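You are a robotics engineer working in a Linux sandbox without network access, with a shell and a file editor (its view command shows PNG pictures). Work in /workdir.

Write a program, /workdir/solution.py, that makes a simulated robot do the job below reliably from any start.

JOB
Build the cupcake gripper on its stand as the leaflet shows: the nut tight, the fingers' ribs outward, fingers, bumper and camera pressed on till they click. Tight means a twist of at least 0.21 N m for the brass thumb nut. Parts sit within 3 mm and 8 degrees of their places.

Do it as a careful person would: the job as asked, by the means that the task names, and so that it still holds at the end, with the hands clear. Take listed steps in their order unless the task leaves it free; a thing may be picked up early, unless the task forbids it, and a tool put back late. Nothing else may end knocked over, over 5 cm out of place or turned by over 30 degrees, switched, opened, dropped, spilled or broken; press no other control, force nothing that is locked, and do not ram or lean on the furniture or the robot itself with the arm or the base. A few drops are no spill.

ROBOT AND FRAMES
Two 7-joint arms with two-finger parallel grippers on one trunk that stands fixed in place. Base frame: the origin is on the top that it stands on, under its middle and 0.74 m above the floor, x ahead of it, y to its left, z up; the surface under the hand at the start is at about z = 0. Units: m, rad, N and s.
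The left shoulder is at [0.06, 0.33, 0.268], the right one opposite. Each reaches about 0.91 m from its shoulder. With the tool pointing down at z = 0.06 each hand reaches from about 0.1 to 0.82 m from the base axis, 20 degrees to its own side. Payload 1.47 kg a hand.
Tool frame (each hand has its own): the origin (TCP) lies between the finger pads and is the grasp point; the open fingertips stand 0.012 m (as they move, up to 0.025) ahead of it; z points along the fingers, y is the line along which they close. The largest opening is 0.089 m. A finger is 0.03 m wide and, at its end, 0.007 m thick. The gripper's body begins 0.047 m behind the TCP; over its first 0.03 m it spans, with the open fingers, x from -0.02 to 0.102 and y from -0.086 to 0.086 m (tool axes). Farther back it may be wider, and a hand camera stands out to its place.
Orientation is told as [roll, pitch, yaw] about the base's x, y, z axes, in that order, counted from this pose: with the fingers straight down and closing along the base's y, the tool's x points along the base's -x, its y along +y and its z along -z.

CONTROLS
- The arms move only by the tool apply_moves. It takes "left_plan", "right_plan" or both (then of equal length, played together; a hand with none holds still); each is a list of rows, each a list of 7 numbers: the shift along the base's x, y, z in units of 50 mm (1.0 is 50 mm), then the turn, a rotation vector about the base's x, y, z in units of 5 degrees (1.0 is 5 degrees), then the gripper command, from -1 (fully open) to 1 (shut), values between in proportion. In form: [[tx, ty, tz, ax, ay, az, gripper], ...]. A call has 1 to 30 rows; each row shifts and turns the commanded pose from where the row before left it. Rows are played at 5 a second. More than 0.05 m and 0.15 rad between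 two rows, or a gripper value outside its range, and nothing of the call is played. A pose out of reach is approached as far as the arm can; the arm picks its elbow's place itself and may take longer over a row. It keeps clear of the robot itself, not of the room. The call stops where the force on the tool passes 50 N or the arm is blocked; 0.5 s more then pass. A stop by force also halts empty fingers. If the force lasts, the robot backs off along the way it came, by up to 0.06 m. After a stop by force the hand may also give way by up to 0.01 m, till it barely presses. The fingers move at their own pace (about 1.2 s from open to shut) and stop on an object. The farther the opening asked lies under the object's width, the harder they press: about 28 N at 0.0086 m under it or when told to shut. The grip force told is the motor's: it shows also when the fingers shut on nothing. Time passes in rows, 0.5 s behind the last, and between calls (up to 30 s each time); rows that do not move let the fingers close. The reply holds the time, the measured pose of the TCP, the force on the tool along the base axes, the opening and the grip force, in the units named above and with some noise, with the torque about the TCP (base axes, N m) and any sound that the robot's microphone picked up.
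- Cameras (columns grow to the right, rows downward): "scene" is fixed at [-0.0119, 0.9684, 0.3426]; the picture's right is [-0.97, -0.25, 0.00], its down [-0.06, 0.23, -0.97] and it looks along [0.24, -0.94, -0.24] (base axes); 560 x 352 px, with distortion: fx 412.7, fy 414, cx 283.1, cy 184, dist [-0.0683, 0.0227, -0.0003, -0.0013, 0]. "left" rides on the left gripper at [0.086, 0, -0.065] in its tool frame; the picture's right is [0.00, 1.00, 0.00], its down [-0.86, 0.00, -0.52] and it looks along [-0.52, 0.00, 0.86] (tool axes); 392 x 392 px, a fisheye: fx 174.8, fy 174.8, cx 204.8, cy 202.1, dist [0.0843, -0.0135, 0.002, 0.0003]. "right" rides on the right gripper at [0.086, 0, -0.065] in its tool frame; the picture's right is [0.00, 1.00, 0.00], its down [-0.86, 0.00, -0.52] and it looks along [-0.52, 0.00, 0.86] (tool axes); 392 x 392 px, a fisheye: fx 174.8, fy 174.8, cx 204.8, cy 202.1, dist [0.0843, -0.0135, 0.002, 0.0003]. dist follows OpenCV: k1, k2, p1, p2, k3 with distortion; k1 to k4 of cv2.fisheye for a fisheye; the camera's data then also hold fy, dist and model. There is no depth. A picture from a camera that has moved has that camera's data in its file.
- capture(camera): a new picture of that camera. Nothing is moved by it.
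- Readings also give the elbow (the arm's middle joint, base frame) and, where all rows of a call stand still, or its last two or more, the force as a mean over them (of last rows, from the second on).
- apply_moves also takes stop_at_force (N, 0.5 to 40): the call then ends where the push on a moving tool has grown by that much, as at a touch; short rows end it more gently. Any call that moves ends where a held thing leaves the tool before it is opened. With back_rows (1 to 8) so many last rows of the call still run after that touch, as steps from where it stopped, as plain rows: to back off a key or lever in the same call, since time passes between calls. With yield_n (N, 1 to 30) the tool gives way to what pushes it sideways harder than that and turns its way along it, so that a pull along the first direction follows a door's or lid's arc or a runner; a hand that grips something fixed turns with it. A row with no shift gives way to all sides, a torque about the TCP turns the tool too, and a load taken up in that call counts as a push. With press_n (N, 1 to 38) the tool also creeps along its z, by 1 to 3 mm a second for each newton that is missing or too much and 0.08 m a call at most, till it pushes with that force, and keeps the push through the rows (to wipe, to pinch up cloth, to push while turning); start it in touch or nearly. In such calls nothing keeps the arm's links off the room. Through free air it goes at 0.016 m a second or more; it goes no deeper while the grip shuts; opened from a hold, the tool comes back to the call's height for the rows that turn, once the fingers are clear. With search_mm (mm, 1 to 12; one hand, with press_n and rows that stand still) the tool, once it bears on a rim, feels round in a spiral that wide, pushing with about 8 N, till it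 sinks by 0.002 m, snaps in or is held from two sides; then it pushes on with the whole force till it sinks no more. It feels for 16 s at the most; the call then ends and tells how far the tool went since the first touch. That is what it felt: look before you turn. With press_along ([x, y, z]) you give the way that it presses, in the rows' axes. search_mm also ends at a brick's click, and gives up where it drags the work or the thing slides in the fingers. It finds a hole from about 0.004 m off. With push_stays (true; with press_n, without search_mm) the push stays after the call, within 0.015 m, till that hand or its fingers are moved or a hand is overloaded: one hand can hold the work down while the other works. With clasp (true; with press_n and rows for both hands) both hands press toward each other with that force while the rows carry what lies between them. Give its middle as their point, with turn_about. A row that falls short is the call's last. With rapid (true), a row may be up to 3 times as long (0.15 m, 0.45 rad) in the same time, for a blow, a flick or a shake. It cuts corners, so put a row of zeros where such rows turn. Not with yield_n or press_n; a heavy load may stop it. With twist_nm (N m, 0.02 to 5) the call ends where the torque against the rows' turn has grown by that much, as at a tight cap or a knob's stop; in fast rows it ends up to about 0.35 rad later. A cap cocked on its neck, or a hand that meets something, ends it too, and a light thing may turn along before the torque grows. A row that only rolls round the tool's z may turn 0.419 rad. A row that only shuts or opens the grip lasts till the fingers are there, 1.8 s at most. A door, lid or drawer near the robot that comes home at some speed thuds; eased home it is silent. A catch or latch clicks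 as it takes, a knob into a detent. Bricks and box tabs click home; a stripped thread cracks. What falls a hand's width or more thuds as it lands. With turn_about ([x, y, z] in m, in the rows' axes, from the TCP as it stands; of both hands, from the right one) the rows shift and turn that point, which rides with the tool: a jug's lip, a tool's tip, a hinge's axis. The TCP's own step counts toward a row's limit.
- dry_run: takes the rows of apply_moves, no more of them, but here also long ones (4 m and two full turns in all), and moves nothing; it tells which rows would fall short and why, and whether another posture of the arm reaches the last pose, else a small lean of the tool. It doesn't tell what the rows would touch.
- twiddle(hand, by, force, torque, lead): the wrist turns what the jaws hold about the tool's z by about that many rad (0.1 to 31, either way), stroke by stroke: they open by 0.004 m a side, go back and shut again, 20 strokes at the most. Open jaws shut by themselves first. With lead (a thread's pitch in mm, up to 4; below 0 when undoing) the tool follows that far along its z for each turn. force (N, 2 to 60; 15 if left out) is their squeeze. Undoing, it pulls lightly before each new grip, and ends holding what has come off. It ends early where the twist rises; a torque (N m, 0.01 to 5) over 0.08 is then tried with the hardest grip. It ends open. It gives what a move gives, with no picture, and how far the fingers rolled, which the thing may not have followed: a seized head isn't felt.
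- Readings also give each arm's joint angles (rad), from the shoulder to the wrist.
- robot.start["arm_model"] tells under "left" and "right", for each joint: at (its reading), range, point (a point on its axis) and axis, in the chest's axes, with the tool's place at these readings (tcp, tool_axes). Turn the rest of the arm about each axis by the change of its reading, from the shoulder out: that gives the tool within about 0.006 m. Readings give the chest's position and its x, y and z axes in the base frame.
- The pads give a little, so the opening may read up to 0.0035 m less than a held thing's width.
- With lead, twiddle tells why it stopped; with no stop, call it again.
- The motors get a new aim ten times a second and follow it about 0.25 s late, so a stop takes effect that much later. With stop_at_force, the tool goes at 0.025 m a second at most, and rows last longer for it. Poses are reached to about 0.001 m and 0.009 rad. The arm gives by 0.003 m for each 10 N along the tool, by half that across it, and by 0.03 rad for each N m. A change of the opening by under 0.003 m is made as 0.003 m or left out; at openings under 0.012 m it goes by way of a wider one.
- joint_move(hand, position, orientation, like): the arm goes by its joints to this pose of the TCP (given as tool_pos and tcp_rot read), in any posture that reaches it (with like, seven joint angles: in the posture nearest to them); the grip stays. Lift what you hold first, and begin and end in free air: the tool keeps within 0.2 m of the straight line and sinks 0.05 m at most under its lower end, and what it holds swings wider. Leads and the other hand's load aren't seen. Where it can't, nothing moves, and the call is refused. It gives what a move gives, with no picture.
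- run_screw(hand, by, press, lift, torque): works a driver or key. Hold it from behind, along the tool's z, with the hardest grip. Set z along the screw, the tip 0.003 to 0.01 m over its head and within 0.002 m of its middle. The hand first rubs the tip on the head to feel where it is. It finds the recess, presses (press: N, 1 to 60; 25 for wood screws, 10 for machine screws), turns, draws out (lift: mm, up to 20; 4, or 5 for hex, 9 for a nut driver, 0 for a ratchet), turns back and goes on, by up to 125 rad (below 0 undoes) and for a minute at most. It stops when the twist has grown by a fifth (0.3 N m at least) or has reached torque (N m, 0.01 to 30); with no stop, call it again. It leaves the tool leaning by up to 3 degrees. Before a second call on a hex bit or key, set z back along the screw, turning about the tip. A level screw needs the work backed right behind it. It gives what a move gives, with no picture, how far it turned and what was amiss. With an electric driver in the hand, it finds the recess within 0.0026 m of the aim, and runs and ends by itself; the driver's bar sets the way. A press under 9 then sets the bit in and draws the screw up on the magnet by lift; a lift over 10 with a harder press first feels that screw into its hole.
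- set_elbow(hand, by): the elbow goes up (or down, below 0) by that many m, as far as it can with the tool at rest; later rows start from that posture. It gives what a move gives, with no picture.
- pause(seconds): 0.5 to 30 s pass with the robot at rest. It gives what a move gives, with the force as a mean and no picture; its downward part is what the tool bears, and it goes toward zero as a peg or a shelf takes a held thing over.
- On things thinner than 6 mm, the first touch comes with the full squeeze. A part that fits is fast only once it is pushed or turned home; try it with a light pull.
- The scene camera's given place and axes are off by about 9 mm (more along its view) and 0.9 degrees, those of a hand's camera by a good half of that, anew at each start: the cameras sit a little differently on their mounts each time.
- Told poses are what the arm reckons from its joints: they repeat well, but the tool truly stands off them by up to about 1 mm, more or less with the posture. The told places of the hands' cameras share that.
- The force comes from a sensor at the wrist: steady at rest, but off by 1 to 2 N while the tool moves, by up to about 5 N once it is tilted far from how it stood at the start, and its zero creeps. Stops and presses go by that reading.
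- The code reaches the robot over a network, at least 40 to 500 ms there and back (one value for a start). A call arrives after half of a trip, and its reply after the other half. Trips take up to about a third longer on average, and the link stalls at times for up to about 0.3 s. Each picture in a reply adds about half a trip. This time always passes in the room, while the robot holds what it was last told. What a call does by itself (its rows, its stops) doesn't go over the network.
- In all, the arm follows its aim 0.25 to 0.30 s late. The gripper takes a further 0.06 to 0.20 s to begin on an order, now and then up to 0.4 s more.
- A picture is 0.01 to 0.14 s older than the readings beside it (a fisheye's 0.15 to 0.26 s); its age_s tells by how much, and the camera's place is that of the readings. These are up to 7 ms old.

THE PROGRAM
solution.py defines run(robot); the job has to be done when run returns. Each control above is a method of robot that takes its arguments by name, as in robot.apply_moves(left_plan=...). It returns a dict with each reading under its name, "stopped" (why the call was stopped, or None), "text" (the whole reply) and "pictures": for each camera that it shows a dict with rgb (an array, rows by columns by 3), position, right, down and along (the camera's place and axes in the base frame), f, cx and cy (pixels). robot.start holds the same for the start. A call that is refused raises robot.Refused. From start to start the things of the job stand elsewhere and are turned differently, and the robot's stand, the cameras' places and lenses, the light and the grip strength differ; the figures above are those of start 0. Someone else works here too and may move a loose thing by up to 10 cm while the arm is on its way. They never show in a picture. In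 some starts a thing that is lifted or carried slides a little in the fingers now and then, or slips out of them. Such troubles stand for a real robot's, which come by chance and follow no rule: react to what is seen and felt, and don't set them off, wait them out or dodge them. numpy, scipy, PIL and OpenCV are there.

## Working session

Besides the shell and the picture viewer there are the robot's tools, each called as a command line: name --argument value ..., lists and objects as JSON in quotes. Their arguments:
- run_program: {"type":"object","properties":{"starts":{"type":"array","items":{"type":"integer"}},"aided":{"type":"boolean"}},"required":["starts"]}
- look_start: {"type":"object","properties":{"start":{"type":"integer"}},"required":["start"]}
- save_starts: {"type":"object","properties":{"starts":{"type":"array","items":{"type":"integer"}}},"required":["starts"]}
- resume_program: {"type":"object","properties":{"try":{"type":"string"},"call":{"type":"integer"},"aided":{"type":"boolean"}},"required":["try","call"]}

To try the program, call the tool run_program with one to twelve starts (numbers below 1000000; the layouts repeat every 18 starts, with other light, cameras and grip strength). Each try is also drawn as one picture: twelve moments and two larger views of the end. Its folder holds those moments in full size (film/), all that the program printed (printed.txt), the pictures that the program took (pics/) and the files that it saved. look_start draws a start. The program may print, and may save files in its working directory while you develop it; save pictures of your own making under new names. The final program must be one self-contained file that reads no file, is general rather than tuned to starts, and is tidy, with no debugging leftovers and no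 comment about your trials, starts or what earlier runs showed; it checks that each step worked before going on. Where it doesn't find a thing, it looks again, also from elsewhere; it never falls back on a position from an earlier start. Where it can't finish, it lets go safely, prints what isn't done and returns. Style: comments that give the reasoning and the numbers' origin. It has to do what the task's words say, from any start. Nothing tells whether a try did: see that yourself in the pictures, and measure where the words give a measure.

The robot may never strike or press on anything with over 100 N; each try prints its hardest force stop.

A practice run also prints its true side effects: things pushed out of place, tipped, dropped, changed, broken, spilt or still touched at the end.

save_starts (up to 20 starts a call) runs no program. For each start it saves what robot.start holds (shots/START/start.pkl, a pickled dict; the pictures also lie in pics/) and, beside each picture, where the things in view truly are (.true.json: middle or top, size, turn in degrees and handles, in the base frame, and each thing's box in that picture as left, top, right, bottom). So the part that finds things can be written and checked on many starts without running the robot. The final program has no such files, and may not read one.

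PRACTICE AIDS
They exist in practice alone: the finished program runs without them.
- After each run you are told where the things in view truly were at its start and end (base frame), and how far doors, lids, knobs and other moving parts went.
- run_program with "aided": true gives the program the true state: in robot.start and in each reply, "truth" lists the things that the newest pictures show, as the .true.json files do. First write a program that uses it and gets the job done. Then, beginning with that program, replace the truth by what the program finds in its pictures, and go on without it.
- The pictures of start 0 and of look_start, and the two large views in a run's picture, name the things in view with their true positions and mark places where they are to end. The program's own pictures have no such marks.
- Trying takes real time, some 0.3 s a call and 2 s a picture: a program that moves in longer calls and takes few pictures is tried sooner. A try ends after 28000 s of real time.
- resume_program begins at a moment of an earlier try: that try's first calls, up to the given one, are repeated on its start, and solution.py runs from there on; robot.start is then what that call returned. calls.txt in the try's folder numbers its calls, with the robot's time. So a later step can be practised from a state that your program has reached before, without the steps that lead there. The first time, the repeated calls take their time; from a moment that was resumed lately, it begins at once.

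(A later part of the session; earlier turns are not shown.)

```bash
cd /workdir && cat src/60_plan.py src/70_body.py
```

```text
# --------------------------------------------------------------------------
# Planning one move of a part: where to take it, with which hand, and where to put it
# --------------------------------------------------------------------------

class Step:
    """One step of the leaflet. `pinches` are the kind's pinches for it, `tips` the heights on
    the part where the fingertips may end. Above the table: `rim` is where the part's underside
    meets what it goes onto, `depth` where the hand takes it, `seat` where it ends."""

    def __init__(self, kind, pinches, tips, rim, depth, seat, press, clicks=False, lean=0):
        self.kind, self.pinches = KINDS[kind], KINDS[kind].pinches[pinches]
        self.tips, self.rim, self.depth, self.seat = (np.array(v) * MM for v in (tips, rim, depth, seat))
        self.press, self.clicks, self.lean = press, clicks, lean * DEG


# The disc is let go on the stud, since the mounts are in the jaws' way below that. The nut
# slides down to where the thread takes. Clicks take 20 to 25 N; a loose fit only needs feeling for.
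# For the camera the hand leans outward, which keeps it 10 mm off the fingers.
STEPS = [Step('hub', slice(2), (2, 4), 122, 66, 66, 8),
         Step('mount', slice(1), (16, 17.5, 19), 81, 68, 68, 10),
         Step('disc', slice(12), (3, 4.5), 122, 96.5, 87, 8),
         Step('nut', slice(12), (4, 6), 122, 103, 103, 8),
         Step('bumper', slice(12), (3, 6), 122, 114, 114, 20, clicks=True),
         Step('finger', slice(1), (30,), 106, 97, 97, 25, clicks=True),
         Step('camera', slice(12), (16, 20), 50, 40, 40, 25, clicks=True, lean=16)]

LEAST_GAP = 1.4 * MM        # for the pads: parts and stand are known to about 1 mm
HOVER = 0.06                # the way back from a grip; from there the camera sees the part whole
MOST_LEAN = 66 * DEG        # of the tool from straight down


def grip_frame(pinch, approach, side, along=0.0, depth=0.0):
    """The tool in the part's frame, the pads' tips `depth` past the pinch's point."""
    closing = side * pinch.axis
    across = np.cross(closing, approach)
    return frame(np.column_stack([across, closing, approach]),
                 pinch.point + along * across + (depth - tip_ahead(pinch.reads)) * approach)


def fitting_grips(step):
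    """The grips from above by which a part is put in its place, as (pinch, frames, worths)."""
    for pinch, side in itertools.product(step.pinches, (1, -1)):
        approach = turn(-side * step.lean * pinch.axis) @ -EZ
        frames = [grip_frame(pinch, approach, side, depth=pinch.point[2] - tips) for tips in step.tips]
        yield pinch, np.array(frames), 1 - 0.1 * np.arange(len(frames))


def turning_angle(pinch, rest, new_rest):
    """By how much a part turns about the jaws' line from one rest to the other, or None if it can't."""
    up, new_up = rest[2, :3], new_rest[2, :3]
    if abs(up @ pinch.axis) > 0.35 or abs((up - new_up) @ pinch.axis) > 0.35:
        return None
    angle = np.arctan2(np.cross(up, new_up) @ pinch.axis, up @ new_up - (up @ pinch.axis) * (new_up @ pinch.axis))
    return angle if abs(angle) < 2 * MOST_LEAN - 20 * DEG else None


def moves_to_upright(kind):
    """For each rest, how often the part has to be turned over till it is upright."""
    links = [[any(turning_angle(p, a, b) is not None for p in kind.pinches) for b in kind.rests] for a in kind.rests]
    return dijkstra(np.array(links, float), indices=0)


def moving_grips(part, new_rest):
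    """Grips by which a part can be set down in a rest, the least leaning first."""
    kind, found = part.kind, []
    rest = frame(part.pose[:3, :3], (0, 0, part.pose[2, 3]))
    offsets = np.array(list(itertools.product(np.arange(-12, 13, 2), np.arange(-3, 20)))) * MM
    for pinch in kind.pinches:
        angle = turning_angle(pinch, rest, kind.rests[new_rest])
        if angle is None:
            continue
        down = -unit(rest[2, :3] - (rest[2, :3] @ pinch.axis) * pinch.axis)
        for lean in angle / 2 + np.array([0, 10, -10, 20, -20, 35, -35, 45, -45, 55, -55, 65, -65]) * DEG:
            worst = max(abs(lean), abs(lean - angle))
            if worst < (DEG if pinch.wedged else MOST_LEAN):
                found += [(worst / 1.5 - pinch.worth, len(found) + n, pinch, turn(lean * pinch.axis) @ down, side)
                          for n, side in enumerate((1, -1))]
    for _, _, pinch, approach, side in sorted(found, key=lambda f: f[:2]):
        base = grip_frame(pinch, approach, side)
        across, ahead = (pinch.patch @ base[:3, [0, 2]]).T[:, None] - offsets.T[..., None]
        covered = ((abs(across) < PAD_HALF_WIDTH) & (ahead < 0) & (ahead > -PAD_LENGTH)).mean(1)
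        worths = covered - 15 * abs(offsets[:, 0]) - 3 * offsets[:, 1]
        frames = np.tile(base, (len(offsets), 1, 1))
        frames[:, :3, 3] += offsets @ base[:3, [0, 2]].T
        good = (covered > 0.3) & ((offsets[:, 0] == 0) | (not pinch.wedged))
        points, radii = hand_points(pinch.reads)
        for lying in (rest, kind.rests[new_rest]):      # the hand has to stay above the table in both
            lowest = (points @ (lying[2, :3] @ base[:3, :3]) - radii).min()
            good &= frames[:, :, 3] @ lying[2] + lowest > LEAST_GAP + 0.3 * MM
        best = np.nonzero(good)[0][np.argsort(-worths[good])][:60]
        if len(best):
            yield pinch, frames[best], worths[best]


def has_failed(failed, hand, tool):
    return any(h == hand and np.linalg.norm(pose[:3, 3] - tool[:3, 3]) < 0.015
               and np.linalg.norm(rotation_between(pose, tool)) < 8 * DEG for h, pose in failed)


class Reach:
    """One visit of a hand, to take a part or to leave it: the tool's poses on the way in and
    on the way out, the postures at their far ends, and how wide the jaws stand while empty."""

    def __init__(self, hand, way_in, way_out, opening, first, last, cost):
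        self.hand, self.way_in, self.way_out, self.opening = hand, way_in, way_out, opening
        self.first, self.last, self.cost = first, last, cost
        self.is_open = None         # whether there are ways to it and from it, once that is known

    @property
    def tool(self):
        return self.way_in[-1]


class Move:
    """A part's move: its grip, the two visits, where it ends, and whether that is its place."""

    def __init__(self, pinch, grip, take, leave, goal, final):
        self.pinch, self.grip, self.take, self.leave, self.goal, self.final = pinch, grip, take, leave, goal, final


class Planner:
    """Plans for one part among the things as they now stand."""

    def __init__(self, arms, parked, things, stand, spots, failed):
        self.arms, self.parked, self.things, self.stand = arms, parked, things, stand
        self.spots, self.failed = spots, failed      # free places on the table; (hand, pose) that failed
        self.seat_visits = {}

    def room(self, hand, opening, extra=(), load=None):
        return Room(self.arms[hand], self.things + list(extra), opening, load, self.parked[hand])

    def visit(self, hand, way_in, way_out, opening, gap):
        """The best posture in which an arm gets along both ways, as a Reach, or None."""
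        arm, tool = self.arms[hand], way_in[-1]
        if has_failed(self.failed, hand, tool) or has_failed(self.failed, hand, way_in[0]):
            return None
        q = arm.postures(tool)
        if not len(q):
            return None
        inward, good_in = arm.follow(q, through(way_in[::-1], 0.015))
        outward, good_out = arm.follow(q, through(way_out, 0.015))
        room, best = self.room(hand, opening), None
        for index in np.nonzero(good_in & good_out)[0][:8]:
            trail = np.vstack([inward[:, index], outward[:, index]])
            body = room.body_gaps(trail).min()
            cost = arm.strain(trail).max() + 60 * max(0, 0.015 - body) + 200 * max(0, 5 * MM - gap)
            if body > 0 and (best is None or cost < best.cost):
                best = Reach(hand, way_in, way_out, opening, inward[-1, index], outward[-1, index], cost)
                if body > 0.015:
                    break
        return best

    def takes(self, part, pinch, frames, worths, hands=HANDS):
        """For the best of these grips that has room: (grip, visit) for each hand that reaches it."""
        tools, best = part.pose @ frames, None
        shut = self.room(HANDS[0], pinch.reads).hand_gaps(tools)
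        tools, frames, worths, shut = (v[shut > LEAST_GAP] for v in (tools, frames, worths, shut))
        for spare in (20, 12, 7) if len(tools) else ():
            opening = min(OPEN, pinch.width + spare * MM)
            gap = np.minimum(shut, self.room(HANDS[0], opening, [part]).hand_gaps(tools))
            scores = np.where(gap > LEAST_GAP, worths + 60 * gap.clip(max=4 * MM) + spare / 200, -np.inf)
            if scores.max() > (best[0] if best else -np.inf):
                best = scores.max(), scores.argmax(), opening, gap[scores.argmax()]
        if best is None:
            return []
        _, index, opening, gap = best
        tool, grip = tools[index], frames[index]
        back = -tool[:3, 2]
        outward = unit((part.middle - self.stand.pose[:3, 3]) * (1, 1, 0))
        ways_in = [[shifted(tool, HOVER * back), tool], [shifted(tool, HOVER * EZ), tool],
                   [shifted(tool, HOVER * EZ + 0.04 * outward), shifted(tool, 0.04 * outward), tool]]
        empty = self.room(HANDS[0], opening, [part])
        way_in = next((w for w in ways_in if empty.hand_gaps(through(w, 5 * MM)).min() > LEAST_GAP), None)
        # A part may touch its neighbour as it lies, or lie partly under the bracket.
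        loaded = self.room(HANDS[0], pinch.reads, load=carried(inverse(grip), part.kind.skin))
        least = min(loaded.hand_gaps(tool[None])[0], 0) - 0.7 * MM
        aside = 3 * MM * EZ + 0.03 * outward
        ways_out = [[tool, shifted(tool, HOVER * EZ)], [tool, shifted(tool, aside), shifted(tool, aside + HOVER * EZ)],
                    [tool, shifted(tool, HOVER * unit(back + EZ))], [tool, shifted(tool, 3 * MM * EZ), shifted(tool, HOVER * back)]]
        way_out = next((w for w in ways_out if loaded.hand_gaps(through(w, 4 * MM)).min() > least), None)
        if way_in is None or way_out is None:
            return []
        # The table is known better than anything else, so nearness to it costs nothing.
        gap = min(gaps(carried(tool[None], empty.points), empty.radii, self.things, table=False)[0], 5 * MM)
        visits = [self.visit(hand, way_in, way_out, opening, gap) for hand in hands]
        return sorted(((grip, v) for v in visits if v), key=lambda pair: pair[1].cost)

    def leaves(self, hand, kind, pinch, grip, goal, rise):
        """The visit that brings a part down to a goal from `rise` above and backs off, or None."""
        tool = goal @ grip
        way_in = [shifted(tool, rise * EZ), tool]
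        way_out = [tool, shifted(tool, -max(rise, HOVER) * tool[:3, 2])]
        gap = self.room(hand, pinch.reads).hand_gaps(through(way_in)).min()
        for spare in (16, 10, 6) if gap > LEAST_GAP else ():
            opening = min(OPEN, pinch.width + spare * MM)
            free = self.room(hand, opening, [Thing(kind.shape, goal)]).hand_gaps(through(way_out)).min()
            if free > LEAST_GAP:
                return self.visit(hand, way_in, way_out, opening, min(gap, free))
        return None

    def is_open(self, visit, part, pinch, grip, taking):
        """Whether the arm gets to a visit from the high posture, and back there."""
        if visit.is_open is None:
            high = np.array([0, *HIGH_POSTURE, visit.first[6]])
            empty = self.room(visit.hand, visit.opening, [part])
            loaded = self.room(visit.hand, pinch.reads, load=carried(inverse(grip), part.kind.skin))
            before, after = (empty, loaded) if taking else (loaded, empty)
            visit.is_open = before.route(visit.first, high) is not None and after.route(visit.last, high) is not None
        return visit.is_open

    def fitting(self, part, step, seats, first_only=False):
        """The best move of an upright part straight to one of the seats, or None."""
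        moves, rise = [], step.rim - step.depth + 0.04
        for pinch, frames, worths in fitting_grips(step):
            for grip, take in self.takes(part, pinch, frames, worths):
                for seat in seats:
                    goal = shifted(seat, (step.depth - step.seat) * EZ)
                    key = (take.hand, *np.round(goal @ grip, 3).ravel())
                    if key not in self.seat_visits:
                        self.seat_visits[key] = self.leaves(take.hand, part.kind, pinch, grip, goal, rise)
                    if self.seat_visits[key]:
                        moves.append(Move(pinch, grip, take, self.seat_visits[key], goal, True))
            if moves and first_only:
                return moves[0]
        moves.sort(key=lambda m: m.take.cost + 2 * m.leave.cost + 0.2 * np.linalg.norm(m.take.last - m.leave.first))
        return next((m for m in moves if self.is_open(m.take, part, m.pinch, m.grip, True)
                     and self.is_open(m.leave, Part(part.kind, m.goal, 0), m.pinch, m.grip, False)), None)

    def better_rests(self, part):
        counts = moves_to_upright(part.kind)
        return [r for r in np.argsort(counts) if counts[r] < counts[part.kind.rest_of(part.pose)]]

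    def gets_on(self, part, step, seats):
        """Whether a part that lay so could then be fitted, or at least turned toward upright."""
        if part.kind.rest_of(part.pose) == 0:
            return self.fitting(part, step, seats, first_only=True) is not None
        return any(self.takes(part, *grips) for rest in self.better_rests(part)
                   for grips in itertools.islice(moving_grips(part, rest), 8))

    def places(self, hand, kind, pinch, grip, rest, posture):
        """Ways to set a held part down in a rest, as (visit, goal): up to four for each free
        spot, those that strain the arm last."""
        loaded, strained = self.room(hand, pinch.reads, load=carried(inverse(grip), kind.skin)), []

        def usable(ways):
            return (way for way in ways if self.is_open(way[0], Part(kind, way[1], 0), pinch, grip, False))
        for spot in self.spots:
            goals = [kind.lying(rest, spot, yaw) for yaw in np.arange(0, 360, 30) * DEG]
            clear = gaps(carried(np.array(goals) @ grip, loaded.points), loaded.radii, self.things, table=False)
            ways = [(self.leaves(hand, kind, pinch, grip, goal, 0.05), goal) for goal, gap in zip(goals, clear) if gap > 0.012]
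            ways = sorted((way for way in ways if way[0]),
                          key=lambda way: way[0].cost + 0.3 * np.linalg.norm(posture - way[0].first))[:4]
            strained += [way for way in ways if way[0].cost > 2.5]
            yield from usable(way for way in ways if way[0].cost <= 2.5)
        yield from usable(sorted(strained, key=lambda way: way[0].cost))

    def setting_down(self, part, rest, step, seats):
        """A move to a free place on the table, in a given rest, from where the job gets on."""
        takes = ((pinch, grip, take) for pinch, frames, worths in moving_grips(part, rest)
                 for grip, take in self.takes(part, pinch, frames, worths) if self.is_open(take, part, pinch, grip, True))
        for pinch, grip, take in itertools.islice(takes, 16):
            for leave, goal in self.places(take.hand, part.kind, pinch, grip, rest, take.last):
                if self.gets_on(Part(part.kind, goal, 0), step, seats):
                    return Move(pinch, grip, take, leave, goal, False)
        return None

    def next_move(self, part, step, seats):
        """Fit the part if that can be done now; else turn it toward upright; else move it into the open."""
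        rest = part.kind.rest_of(part.pose)
        move = self.fitting(part, step, seats) if rest == 0 else None
        for new_rest in self.better_rests(part) + [rest]:
            move = move or self.setting_down(part, new_rest, step, seats)
        return move


# --------------------------------------------------------------------------
# The robot's calls, in frames
# --------------------------------------------------------------------------

class Body:
    """Each arm's told poses are off by about 1 mm; `bias` brings both into one frame at the stand."""

    def __init__(self, robot):
        self.robot, self.reading = robot, robot.start
        self.arms = {hand: Arm(robot.start, hand) for hand in HANDS}
        self.asked = dict.fromkeys(HANDS, OPEN)     # the openings last asked for
        self.correction = dict.fromkeys(HANDS, np.eye(4))
        self.bias = dict.fromkeys(HANDS, np.zeros(3))
        self.clicked = False

    def call(self, name, **arguments):
        self.reading = getattr(self.robot, name)(**arguments)
        self.clicked |= any(line.startswith('heard') and ('snap' in line or 'click' in line)
                            for line in self.reading['text'].splitlines())
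        return self.reading['stopped']

    def tool(self, hand):
        rot = Rotation.from_euler('xyz', self.reading[hand + '_tcp_rot']).as_matrix() @ FINGERS_DOWN
        return frame(rot, self.reading[hand + '_tool_pos'] - self.bias[hand])

    def joints(self, hand):
        return np.array(self.reading[hand + '_joint angles'])

    def width(self, hand):
        return self.reading[hand + '_width']

    def squeeze(self, hand):
        return self.reading[hand + '_grasp_force']

    def off(self, hand, pose):
        """How far the tool is from a pose, a turn counting by what it moves 0.06 m away."""
        tool = self.tool(hand)
        return max(np.linalg.norm(tool[:3, 3] - pose[:3, 3]), 0.06 * np.linalg.norm(rotation_between(tool, pose)))

    def play(self, hand, twists, **options):
        """Plays rows of (shift, turn) in m and rad; gives why it stopped early, or None."""
        grip = float(np.clip(1 - 2 * self.asked[hand] / OPEN, -1, 1))
        rows = [[*map(float, twist / np.repeat([0.05, 5 * DEG], 3)), grip] for twist in twists]
        for first in range(0, len(rows), 30):
            stopped = self.call('apply_moves', **{hand + '_plan': rows[first:first + 30]}, **options)
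            if stopped:
                return stopped
        return None

    def move(self, hand, *poses, step=0.015, **options):
        """Straight moves from pose to pose. A last row at rest lets the arm, which lags by 0.3 s, catch up."""
        way = through([self.tool(hand), *poses], step)
        twists = [np.r_[b[:3, 3] - a[:3, 3], rotation_between(a, b)] for a, b in zip(way, way[1:])]
        return self.play(hand, twists + [np.zeros(6)], **options)

    def settle(self, hand, pose, **options):
        """A move ends up to 1.5 mm off; one or two more bring that to about 0.5 mm."""
        for _ in range(3):
            stopped = self.move(hand, pose, **options)
            if stopped or self.off(hand, pose) < 0.6 * MM:
                break
        return stopped

    def set_jaws(self, hand, opening):
        if opening != self.asked[hand]:
            self.asked[hand] = opening
            self.play(hand, np.zeros((3, 6)))

    def swing(self, hand, posture):
        """Moves the joints to a posture, in legs so short that the robot takes each straight.
        Gives why it stopped early, or None."""
        start = self.joints(hand)
        for q in np.linspace(start, posture, int(abs(posture - start)[:6].max() / 0.9) + 2)[1:]:
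            tools = self.arms[hand].chain(np.linspace(self.joints(hand), q, 9)[1:])[0]
            angles = Rotation.from_matrix(tools[-1, :3, :3] @ FINGERS_DOWN).as_euler('xyz')
            try:
                stopped = self.call('joint_move', hand=hand, position=(tools[-1, :3, 3] + self.bias[hand]).tolist(),
                                    orientation=angles.tolist(), like=q.tolist())
            except self.robot.Refused:
                # Moves by the joints are refused with wide margins: lead the tool along the same way.
                stopped = self.move(hand, *tools, stop_at_force=15) or (self.off(hand, tools[-1]) > 0.01 and 'it fell short')
            if stopped:
                return stopped
        return None

    def balls(self, hand, posture):
        """An arm with its open hand as balls that the other must keep out of: (middles, radii)."""
        tool, balls = self.arms[hand].links(posture)
        points = carried(tool[0], hand_points(OPEN)[0][::6])
        return np.vstack([balls[0], points]), np.r_[LINK_RADII, np.full(len(points), 25 * MM)] + GUARD

    def view(self, hand, picture=None):
        """A new picture of a hand's camera (or one of this moment), with the robot's own parts marked."""
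        view = View(picture or self.robot.capture(camera=hand)['pictures'][hand])
        view.hand = hand
        for side in HANDS:
            view.own += gripper_things(self.tool(side), self.width(side), BARE_PALM if side == hand else PALM)
            view.own += [Thing(LINK_BALL, frame(pos=p)) for p in self.arms[side].links(self.joints(side))[1][0, :-2]]
        return self.corrected(view)

    def corrected(self, view):
        view.pose = shifted(view.told @ self.correction[view.hand], -self.bias[view.hand])
        return view
```

```bash
cd /workdir && cat src/10_geometry.py src/20_shapes.py src/35_fit.py; cat dev/rep.py dev/hook.py dev/sub.py dev/t.sh dev/sum.sh
```

```text
import itertools

import cv2
import numpy as np
from scipy import ndimage
from scipy.optimize import least_squares
from scipy.sparse.csgraph import dijkstra
from scipy.spatial import ConvexHull
from scipy.spatial.transform import Rotation

MM = 0.001
DEG = np.pi / 180
EX, EY, EZ = np.eye(3)
HANDS = ('left', 'right')


class GiveUp(Exception):
    """The job can't go on; the text says why."""


class Retry(Exception):
    """A step went wrong in a way that a new look and a new plan may mend."""


# --------------------------------------------------------------------------
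# Frames (4 x 4 matrices) and solids made of convex pieces
# --------------------------------------------------------------------------

def unit(v):
    return np.asarray(v, float) / np.linalg.norm(v)


def turn(rotvec):
    return Rotation.from_rotvec(rotvec).as_matrix()


def frame(rot=np.eye(3), pos=(0, 0, 0)):
    pose = np.eye(4)
    pose[:3, :3], pose[:3, 3] = rot, pos
    return pose


def flat(x, y, yaw, z=0.0):
    """An upright frame."""
    return frame(turn(yaw * EZ), (x, y, z))


def shifted(pose, by):
    return frame(pose[:3, :3], pose[:3, 3] + by)


def carried(pose, points):
    """Points of a frame (or of a stack of frames), told in the outer frame."""
    return points @ np.swapaxes(pose[..., :3, :3], -1, -2) + pose[..., None, :3, 3]


def inverse(pose):
    return frame(pose[:3, :3].T, -pose[:3, :3].T @ pose[:3, 3])


def rotation_between(a, b):
    """The rotation vector (outer axes) that takes frame a to frame b."""
    return Rotation.from_matrix(b[:3, :3] @ a[:3, :3].T).as_rotvec()


def yaw_of(pose):
    return np.arctan2(pose[1, 0], pose[0, 0])


def wrap(angle, period=2 * np.pi):
    return (angle + period / 2) % period - period / 2


def levelling(down):
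    """The shortest rotation that makes a direction point straight down."""
    axis = np.cross(down, -EZ)
    if np.linalg.norm(axis) < 1e-6:
        return np.eye(3) if down[2] < 0 else turn(np.pi * EY)
    return turn(unit(axis) * np.arccos(np.clip(-down[2], -1, 1)))


class Piece:
    """A convex solid of one paint, from its corners in mm."""

    def __init__(self, corners, paint):
        self.corners, self.paint = np.asarray(corners, float) * MM, paint
        self.hull = ConvexHull(self.corners)
        self.planes = np.unique(self.hull.equations.round(6), axis=0)
        self.middle = self.corners.mean(0)
        # An outline that is dense enough to be cut off where it passes behind a lens.
        self.dots = self.skin(max(0.015, np.ptp(self.corners, axis=0).max() / 12))

    def skin(self, spacing):
        """The corners, and points on the faces about that far apart."""
        points = [self.corners]
        for a, b, c in self.corners[self.hull.simplices]:
            n = int(max(np.linalg.norm([a - b, b - c, c - a], axis=1)) / spacing * 2) + 1
            i, j = np.triu_indices(n + 1)
            points.append(a + np.outer(i, b - a) / n + np.outer(j - i, c - a) / n)
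        points = np.vstack(points)
        first = np.unique(np.round(points / spacing), axis=0, return_index=True)[1]
        return points[np.union1d(first, np.arange(len(self.corners)))]


def box(x, y, z, paint):
    return Piece(list(itertools.product(x, y, z)), paint)


def rod(radius, z, paint, at=(0, 0), sides=20):
    angles = np.arange(sides) * 2 * np.pi / sides
    return Piece([(at[0] + radius * np.cos(a), at[1] + radius * np.sin(a), h)
                  for a in angles for h in z], paint)


def slab(outline, span, across, paint):
    """A plane outline drawn out over a span of the axis with that number."""
    return Piece([np.insert(np.array(p, float), across, s) for p in outline for s in span], paint)


class Shape:
    """A union of convex pieces."""

    def __init__(self, *pieces):
        self.pieces = pieces
        self.corners = np.vstack([p.corners for p in pieces])
        self.middle = (self.corners.min(0) + self.corners.max(0)) / 2
        self.radius = np.linalg.norm(self.corners - self.middle, axis=1).max()
        self.planes = np.vstack([p.planes for p in pieces])
        self.firsts = np.cumsum([0] + [len(p.planes) for p in pieces[:-1]])

    def distance(self, points):
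        """Distance of points from the surface: negative inside, too small off an edge."""
        heights = points @ self.planes[:, :3].T + self.planes[:, 3]
        return np.maximum.reduceat(heights, self.firsts, axis=-1).min(-1)

    def skin(self, spacing):
        points = np.vstack([p.skin(spacing) for p in self.pieces])
        return points[self.distance(points) > -0.1 * MM]


class Thing:
    """A shape at a place in the base frame."""

    def __init__(self, shape, pose):
        self.shape, self.pose = shape, pose

    @property
    def middle(self):
        return carried(self.pose, self.shape.middle)[0]

    def distance(self, points):
        return self.shape.distance((points - self.pose[:3, 3]) @ self.pose[:3, :3])


# --------------------------------------------------------------------------
# The things. Sizes are in mm, measured on the parts, the stand and the robot.
# Each part's frame has its origin under its middle, z up as it sits when built.
# --------------------------------------------------------------------------

HOLE_PITCH = 152 / 12 * MM  # the stand's 152 mm plate has 12 x 12 holes
PLATE_TOP = 12 * MM
SLOT_RADIUS = 45 * MM       # of the hub's four slots, and so of mounts and fingers
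PEG_RADIUS = 80 * MM        # of the camera's peg

# The stand's x axis runs along its bracket, over a corner of the plate.
BRACKET = box((0, 92), (-12.5, 12.5), (34, 40), 'metal')
STAND = Shape(slab([(107.8, 0), (0, 107.8), (-107.8, 0), (0, -107.8)], (0, 12), 2, 'metal'),
              rod(35, (12, 20), 'metal'), rod(25, (20, 50), 'metal'), rod(32, (50, 66), 'metal'),
              rod(11.3, (66, 80), 'metal', sides=4), rod(4, (80, 122), 'metal', sides=8),
              BRACKET, rod(4, (40, 50), 'metal', at=(80, 0), sides=8))
BOARD = Shape(box((-112, 112), (-33, 33), (0, 15), 'wood'))
# The leaflet is a card that leans back over its foot; its x axis points from its front to its back.
LEAFLET = Shape(slab([(0, 0), (193, 0), (145, 265), (138, 265)], (-210, 210), 1, 'white'))
# Behind the leaflet the table ends; a higher bench with tools on it follows (same frame).
BENCH = Shape(box((250, 1000), (-1200, 1200), (0, 120), 'wood'), box((520, 1000), (-1200, 1200), (120, 400), 'wood'))

HUB = Shape(box((-62.5, 62.5), (-17, 17), (0, 15), 'orange'),
            box((-17, 17), (-62.5, 62.5), (0, 15), 'orange'),
            rod(40.5, (0, 15), 'orange', sides=4))
MOUNT = Shape(box((-9, 9), (-6, 6), (0, 13), 'white'),             # peg for the hub's slot
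              box((-13, 13), (-11.75, 11.75), (13, 29), 'white'),  # body
              box((-28, -13), (-6, 6), (13, 19), 'white'),         # tongue, under the disc
              box((-6, 6), (-4, 4), (29, 38), 'white'),            # peg for the finger
              box((13, 22.5), (-3, 3), (18, 24), 'brass'))         # hose fitting
DISC = Shape(rod(28, (0, 9), 'red', sides=32))
NUT = Shape(rod(9, (0, 6), 'brass'), rod(14.6, (6, 16), 'brass'))
BUMPER = Shape(rod(16, (0, 17), 'green'))
CAMERA = Shape(rod(12, (0, 37), 'black'), rod(8.5, (37, 43), 'metal', sides=12))
# A finger bends toward -x; these are (z, smooth side, tips of the ribs).
FINGER_PROFILE = [(11, -12, 10.5), (45, -12, 3.7), (60, -13.8, -0.5), (77, -17.3, -5.8)]
FINGER = Shape(box((-12, 12), (-12, 12), (0, 11), 'black'),
               *[slab([(a[1], a[0]), (a[2], a[0]), (b[1], b[0]), (b[2], b[0])], (-10, 10), 1, 'blue')
                 for a, b in zip(FINGER_PROFILE, FINGER_PROFILE[1:])])

# The robot's camera mast between the arms, and an arm's foot and column.
MAST = Shape(rod(52, (0, 45), 'black', sides=12), box((-40, 40), (-35, 35), (45, 80), 'black'),
             box((-105, 70), (-32, 32), (75, 115), 'black'),
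             slab([(-12, 110), (38, 110), (-155, 830), (-205, 830)], (-22, 22), 1, 'black'),
             box((-260, -60), (-90, 90), (760, 950), 'black'))
COLUMN = Shape(rod(63, (0, 10), 'white', sides=16), rod(47, (10, 330), 'white', sides=16),
               box((-95, -40), (-15, 15), (15, 50), 'white'))

# The gripper in its tool frame, and one jaw with its links, counted from the pad's tip.
OPEN = 0.0887
CAMERA_AT = np.array([86, 0, -65]) * MM
PAD_HALF_WIDTH, PAD_LENGTH = 15 * MM, 37 * MM
PALM = Shape(Piece([(x * sx, y * sy, z) for x, y, z in ((24, 49, -49), (35, 49, -135), (37, 38, -160))
                    for sx in (-1, 1) for sy in (-1, 1)], 'white'),
             box((-58, -30), (-16, 16), (-119, -83), 'black'),
             slab([(73, -78), (101, -63), (113, -85), (86, -100)], (-18, 18), 1, 'black'),
             slab([(36, -128), (36, -117), (80, -88), (86, -98)], (-12, 12), 1, 'black'))
BARE_PALM = Shape(PALM.pieces[0])        # without the camera
JAW = Shape(slab([(0, 0), (7, 0), (11, -37), (0, -37)], (-15, 15), 0, 'black'),
            Piece([(s * x, y, z) for x, y, z in ((15, 0, -37), (15, 14, -37), (15, 22, -50), (15, 0, -54),
                                                 (8, 46, -74), (8, 42, -84)) for s in (-1, 1)], 'black'))


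def tip_ahead(opening):
    """How far the fingertips stand ahead of the TCP: they swing on 55 mm links."""
    return np.sqrt(0.055 ** 2 - (opening / 2 - 0.0089) ** 2) - 0.030


def jaw_frames(opening):
    return [frame(np.diag([side, side, 1.0]), (0, side * opening / 2, tip_ahead(opening)))
            for side in (1, -1)]


def gripper_things(tool, opening, palm=PALM):
    return [Thing(palm, tool)] + [Thing(JAW, tool @ jaw) for jaw in jaw_frames(opening)]


# --------------------------------------------------------------------------
# Finding a shape's pose: draw it, and move it till it covers its paint in the pictures
# --------------------------------------------------------------------------

class Sight:
    """One picture's evidence for some paints around a place. Pixels don't count where another
    thing could hide the shape (it reaches above `level`) or be taken for it."""

    def __init__(self, view, centre, half, paints, others, level=0.0, size=None):
        pixel = np.linalg.norm(centre - view.eye) / view.data['f']
        self.patch = Patch(view, centre, half, size or int(np.clip(2.4 * half / pixel, 48, 128)))
        self.paints, self.softness = paints, 0.9 * pixel / self.patch.step
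        self.evidence = np.dstack([self.patch.evidence(p) for p in paints])
        free = self.patch.shown & ~self.patch.cover(view.own, 2 * MM + 2 * pixel)

        def disturbs(paint):
            alike = 'grey' if paint in GREYS else paint
            return lambda piece, top: top > level + 3 * MM or shows_as(piece.paint, alike)
        self.weight = np.dstack([free & ~self.patch.cover(others, 0.5 * MM + 1.5 * pixel, disturbs(p))
                                 for p in paints]).astype(np.float32)

    def drawn(self, shape, pose):
        return blurred(self.patch.draw(shape, pose, self.paints), self.softness)

    def misfit(self, shape, pose):
        return self.weight * (self.drawn(shape, pose) - self.evidence)

    def agreement(self, shape, pose):
        """How well the shape covers its paint (1 at best), and which share of it can be seen."""
        drawn = self.drawn(shape, pose)
        near = self.weight * (blurred(drawn.max(-1), 3 * MM / self.patch.step) > 0.05)[..., None]
        both = (near * drawn * self.evidence).sum()
        return (2 * both / ((near * (drawn ** 2 + self.evidence ** 2)).sum() + 1e-6),
                (self.weight * drawn).sum() / (drawn.sum() + 1e-6))

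    def best_shift(self, shape, pose):
        """The pose moved over the table to where it covers most paint, and what it gains."""
        reach = self.patch.size // 4
        gain = np.pad(self.weight * (2 * self.evidence - 1), ((reach, reach), (reach, reach), (0, 0)))
        scores = cv2.matchTemplate(gain, self.patch.draw(shape, pose, self.paints), cv2.TM_CCORR)
        row, col = np.unravel_index(scores.argmax(), scores.shape)
        middle, eye = carried(pose, shape.middle), self.patch.view.eye
        ray = self.patch.points(*(self.patch.spots(middle)[0] + (col - reach, row - reach))) - eye
        return shifted(pose, eye + ray * (middle[0, 2] - eye[2]) / ray[2] - middle[0]), scores.max()


ON_TABLE = np.eye(6)[[0, 1, 5]]     # freedoms as (shift, turn): along x and y, about z


def refine(sights, shape, pose, freedoms=ON_TABLE):
    """Gauss-Newton steps on the misfit, first widely blurred. Gives the pose and its cost."""
    step = 0.7 * max(s.patch.step for s in sights)
    scaled = freedoms * step * np.repeat([1, 1.5 / shape.radius], 3)

    def moved(start, amounts):
        twist, middle = amounts @ scaled, carried(start, shape.middle)[0]
        return frame(turn(twist[3:]), middle + twist[:3]) @ shifted(start, -middle)

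    def misfit(at, blur):
        return np.concatenate([blurred(s.misfit(shape, at), blur).ravel() for s in sights])

    for blur in (2.5, 0.7):
        error = misfit(pose, blur)
        for _ in range(8):
            slopes = np.array([misfit(moved(pose, a), blur) - misfit(moved(pose, -a), blur)
                               for a in np.eye(len(scaled))]) / 2
            normal = slopes @ slopes.T
            amounts = -np.linalg.solve(normal + (0.003 * normal.max() + 1e-6) * np.eye(len(scaled)), slopes @ error)
            trial = moved(pose, amounts.clip(-5, 5))
            trial_error = misfit(trial, blur)
            if trial_error @ trial_error >= error @ error:
                break
            pose, error = trial, trial_error
            if abs(amounts).max() < 0.08:
                break
    return pose, float(error @ error)


def freedoms_of(kind, pose):
    return ON_TABLE[:2] if kind.period == 0 and abs(pose[2, 2]) > 0.9 else ON_TABLE


def identify(sights, kind, spot, rests, level=0.0):
    """The best pose of a part near a spot, over the given rests and all turns, and its cost."""
    trials = []
    for rest in rests:
        on_end = abs(kind.rests[rest][2, 2]) > 0.9
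        period = kind.period if on_end and kind.period < 6 else 360 * DEG
        for yaw in np.arange(0, max(period, 0.01), 15 * DEG):
            pose, gain = sights[0].best_shift(kind.shape, kind.lying(rest, spot, yaw, level))
            trials.append((-gain, rest, yaw, pose))
    chosen = []
    for _, rest, yaw, pose in sorted(trials, key=lambda t: t[0]):
        rivals = [y for r, y, _ in chosen if r == rest]
        if len(rivals) < (3 if len(rests) < 3 else 2) and all(abs(wrap(yaw - y)) > 50 * DEG for y in rivals):
            chosen.append((rest, yaw, pose))
    return min((refine(sights, kind.shape, pose, freedoms_of(kind, pose)) for _, _, pose in chosen),
               key=lambda result: result[1])
exec(open('/workdir/dev/load.py').read())
import time
_h=open('/workdir/dev/hook.py').read(); exec(_h[_h.index('def _restore'):_h.index('def _after')]); exec(_h[_h.index('def _ps'):_h.index('def _saw')])
def loadrun(r): return pickle.load(open(glob.glob(f'/workdir/runs/{r}*')[0]+'/dev.pkl','rb'))
class Fake:
    class Refused(Exception): pass
    def __init__(s,st): s.start={**st['reading'],**st['start']}
def job_at(st):
    j=Job(Fake(st)); _restore(j,st); return j
def entry(D,n): return min(D['log'],key=lambda e:abs(e['n']-n))
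def replay(e):
    j=job_at(e['state']); j.robot.capture=lambda camera:{'pictures':{camera:e['pic']}}
    return j,j.view(e['hand'])
def panel(s,things,N=300,gain=1.0):
    z=max(1,round(N/s.patch.size)); a=cv2.resize(overlay(s.patch,things,zoom=z+1,gain=gain),(N,N),interpolation=cv2.INTER_AREA)
    e=np.zeros((s.patch.size,)*2+(3,)); e[...,1]=s.evidence[...,0]; e[...,2]=s.evidence[...,-1] if len(s.paints)>1 else 0; e[...,0]=0.6*(1-s.weight[...,0])
    return [a,cv2.resize((e*255).astype('u1'),(N,N),interpolation=cv2.INTER_NEAREST)]
def lab(im,t):
    im=np.ascontiguousarray(im); cv2.putText(im,t,(3,14),0,0.45,(255,255,255),1); return im
def truth_parts(e,name=None):
    return [Part(*truepose(t),0) for t in e['truth'] or [] if 'leaf' not in t['name'] and 'board' not in t['name'] and (name is None or truepose(t)[0].name==name)]


# ======== development hook ========
import pickle, time, traceback, json, os
_T=open('trace.txt','w'); _LOG=[]; _N=[0]; _STATES={}; _J=[None]; _T0=time.process_time()
def _tr(*a):
    print(*a,file=_T,flush=True)
class _Wrap:
    def __init__(s,r): s._r=r; s.start=r.start; s.Refused=r.Refused; s.truth=r.start.get('truth')
    def __getattr__(s,name):
        f=getattr(s._r,name)
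        def g(**k):
            _N[0]+=1
            try: r=f(**k)
            except s.Refused as e:
                _N[0]-=1; _tr(_N[0],name,'REFUSED',e,k.get('hand'),np.round(k.get('position',0),3),np.round(k.get('like',0),2)); raise
            if name=='capture':
                s.truth=r.get('truth'); _tr(_N[0],'capture',k['camera']); return r
            h=k.get('hand') or ('left' if 'left_plan' in k else 'right')
            o={a:b for a,b in k.items() if 'plan' not in a and a not in('hand','position','orientation','like')}
            if h+'_plan' in k:
                P=np.array(k[h+'_plan']); o['n']=len(P); o['d']=(P[:,:3].sum(0)*50).round(1).tolist(); o['g']=round(float(P[0,6]),2)
            if 'like' in k: o['dq']=round(float(abs(np.array(k['like'])-r[h+'_joint angles']).max()),2); o['q']=np.round(r[h+'_joint angles'],1).tolist()
            ex=[l.replace('the force on the tool changed by as much as was asked','FORCE').split('; the commanded')[0][:150] for l in r['text'].split('\n') if not l.startswith(('left_','right_','chest','time_s')) and 'joints allow' not in l]
            if h+'_tool_pos' in r:
                _tr(_N[0],name[:5],h[0],' '.join(f'{a[:6]}={b}' for a,b in o.items()),'p',(np.array(r[h+'_tool_pos'])*1000).round(1).tolist(),'r',np.degrees(r[h+'_tcp_rot']).round(1).tolist(),'F',r[h+'_contact_force'],'Tz',r[h+'_ft_torque'][2],'w',round(r[h+'_width']*1000,1),r[h+'_grasp_force'],*ex)
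            else: _tr(_N[0],name,ex)
            return r
        return g
def _state(j):
    s=j.scene; b=j.body
    return pickle.loads(pickle.dumps(dict(stand=s.stand and s.stand.pose,leaflet=s.leaflet and s.leaflet.pose,board=s.board and s.board.pose,seen=s.seen,bare=s.bare,
        parts=[(p.kind.name,{k:v for k,v in vars(p).items() if k not in('kind','shape')}) for p in s.parts],
        held=j.held and (j.held[0],j.held[1].kind.name,j.held[1].kind.pinches.index(j.held[2]),j.held[3]),
        body={k:v for k,v in vars(b).items() if k not in('robot','arms','reading')},reading={k:v for k,v in b.reading.items() if k not in('pictures',)},
        job={k:v for k,v in vars(j).items() if k not in('robot','body','scene','held')},start={k:j.robot.start[k] for k in('arm_model','chest position','chest axes')})))
def _restore(j,st):
    s=j.scene
    s.stand,s.leaflet,s.board=[None if st[k] is None else Thing(S,st[k]) for k,S in(('stand',STAND),('leaflet',LEAFLET),('board',BOARD))]
    s.seen,s.bare=st['seen'].copy(),st['bare'].copy(); s.parts=[]
    for n,d in st['parts']:
        p=Part(KINDS[n],d['pose'],0); vars(p).update(d); s.parts.append(p)
    vars(j.body).update(st['body']); j.body.reading=st['reading']; vars(j).update(st['job'])
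    h=st['held']; j.held=h and (h[0],Part(KINDS[h[1]],np.eye(4),0),KINDS[h[1]].pinches[h[2]],h[3])
def _after(cls,name,fn):
    old=getattr(cls,name)
    def new(self,*a,**k):
        r=old(self,*a,**k); fn(self,r,*a,**k); return r
    setattr(cls,name,new)
def _before(cls,name,fn):
    old=getattr(cls,name)
    def new(self,*a,**k):
        fn(self,*a,**k); return old(self,*a,**k)
    setattr(cls,name,new)
def _ps(p): return f"{p.kind.name}@{(p.middle*1000).round(1).tolist()} y{yaw_of(p.pose)/DEG:.0f} r{p.kind.rest_of(p.pose)} d{p.seen_from:.2f}"
def _err(p,truth):
    T=[t for t in truth or [] if t['name'].endswith(p.kind.name) or (p.kind.name in('hub','disc','nut') and p.kind.name in t['name'])]
    if not T: return ''
    t=min(T,key=lambda t:np.linalg.norm(t['centre']-p.middle))
    return f" truth{((t['centre']-p.middle)*1000).round(1).tolist()} yaw{t['yaw']} tilt{t['tilt']}"
def _saw(b,v,hand,picture=None):
    j=_J[0]; _LOG.append(dict(n=_N[0],hand=hand,pic=v.data,state=_state(j),truth=j.robot.truth))
_after(Body,'view',_saw)
def _held_err(j,v,hand):
    if j.held:
        h,p,_,g=j.held; q=Part(p.kind,j.body.tool(h)@inverse(g),0); _tr('    HELD',_ps(q),'tilt%.0f'%(np.arccos(q.pose[2,2].clip(-1,1))/DEG),_err(q,j.robot.truth))
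_after(Body,'view',lambda b,v,hand,picture=None:_held_err(_J[0],v,hand))
_old_update=Scene.update
def _update(s,v):
    was={p:p.pose for p in s.parts}; t=time.process_time(); _old_update(s,v); truth=_J[0].robot.truth
    for p in was:
        if p not in s.parts: _tr('    - lost',_ps(p))
    for p in s.parts:
        if p not in was: _tr('    + new',_ps(p),_err(p,truth))
        elif was[p] is not p.pose and (p.seen_from<0.2 or np.linalg.norm(p.pose-was[p])>0.3): _tr('    ~',_ps(p),'by %.1f'%(1000*np.linalg.norm(carried(p.pose,p.shape.corners)-carried(was[p],p.shape.corners),axis=1).max()),_err(p,truth))
    if time.process_time()-t>4: _tr('    update %.1fs'%(time.process_time()-t))
Scene.update=_update
def _chosen(j,r,step):
    p,m=r; lean=np.arccos(-m.take.tool[2,2].clip(-1,1))/DEG
    _tr(f"CHOSE {_ps(p)} {m.take.hand} pinch{p.kind.pinches.index(m.pinch)} lean{lean:.0f} open{m.take.opening*1000:.0f} cost{m.take.cost:.1f}/{m.leave.cost:.1f} final={m.final} goal{(m.goal[:3,3]*1000).round(1).tolist()} cpu{time.process_time()-_T0:.0f}")
_after(Job,'choose',_chosen)
def _mark(j,step):
    _STATES[_N[0]]=_state(j); _tr('STATE',_N[0],step.kind.name)
_before(Job,'choose',_mark)
_after(Job,'find_stand',lambda j,r:_tr('STAND',(j.scene.stand.pose[:2,3]*1000).round(1),round(yaw_of(j.scene.stand.pose)/DEG,1),'bias',(j.body.bias['left']*1000).round(1),'corr',[(c[:3,3]*1000).round(1).tolist() for c in j.body.correction.values()],'leaflet',j.scene.leaflet and j.scene.leaflet.pose[:2,3].round(3),'board',j.scene.board and j.scene.board.pose[:2,3].round(3)))
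_after(Scene,'shows_fitted',lambda s,r,part,view:_tr('INSPECT',r,_ps(part),np.round(np.array(s.sight(view,part.kind,part.middle,part,level=part.pose[2,3]+0.012).agreement(part.shape,part.pose),float),2),_err(part,_J[0].robot.truth),'hub',_ps(s.of_kind(KINDS['hub'],True)[0]),_err(s.of_kind(KINDS['hub'],True)[0],_J[0].robot.truth)))
_print=print
def print(*a,**k):
    if 'file' not in k: _print('PRINT',*a,file=_T,flush=True); a=(f'[{_N[0]}]',)+a
    _print(*a,**k)
_old_init=Job.__init__
def _init(j,robot):
    st=None
    if RESUME:
        st=pickle.load(open(f'/workdir/runs/{RESUME[0]}/dev.pkl','rb'))['states'][RESUME[1]]; robot.start.update(st['start']); _N[0]=RESUME[1]
    _old_init(j,robot); _J[0]=j
    if st: _restore(j,st)
Job.__init__=_init
if STOP:
    def _stop(j,step):
        if step.kind.name==STOP: raise GiveUp('dev stop')
    _before(Job,'fit',_stop)
_run=run
def run(robot):
    try: _run(_Wrap(robot))
    except Exception: print(traceback.format_exc()[-1500:])
    finally:
        print('calls',_N[0],'pics',len(_LOG),'cpu %.0f'%(time.process_time()-_T0)); pickle.dump(dict(log=_LOG,states=_STATES,end=_state(_J[0])),open('dev.pkl','wb'))
def sub(f,a,b):
    import glob
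    f=f if '/' in f else glob.glob(f'/workdir/src/{f}*.py')[0]
    s=open(f).read(); assert s.count(a)==1,(f,s.count(a),a); open(f,'w').write(s.replace(a,b))
def between(f,a,b,new):
    import glob
    f=f if '/' in f else glob.glob(f'/workdir/src/{f}*.py')[0]
    s=open(f).read(); i=s.index(a); j=s.index(b,i) if b else len(s); open(f,'w').write(s[:i]+new+s[j:])
#!/bin/bash
W=330 /workdir/dev/tr.sh $1 $2 $3 | sed 's/ r \[[^]]*\]//; s/Tz [-0-9.]*//; s/the right tool went since the first touch/went/; s/the left tool went since the first touch/went/; s/press_=\[0,0,-1\] //; s/apply //; s/stop_a=/s/; s/ d=\[0.0,0.0,0.0\]//; s/ g=[-0-9.]*//; s/ (right hand)//; s/ (left hand)//; s/hardest press of.*far: [0-9]*//' | grep -v "^[0-9]* joint" | cut -c1-${W:-170}
#!/bin/bash
for d in /workdir/runs/$1*; do echo "== $(basename $d) $(grep -c 'search=' $d/trace.txt) searches; $(grep -c 'out of reach\|REFUSED' $d/trace.txt) short"; cut -c1-${W:-150} $d/printed.txt | sed 's/Trying again: //' | tr '\n' ' '; echo; done
```

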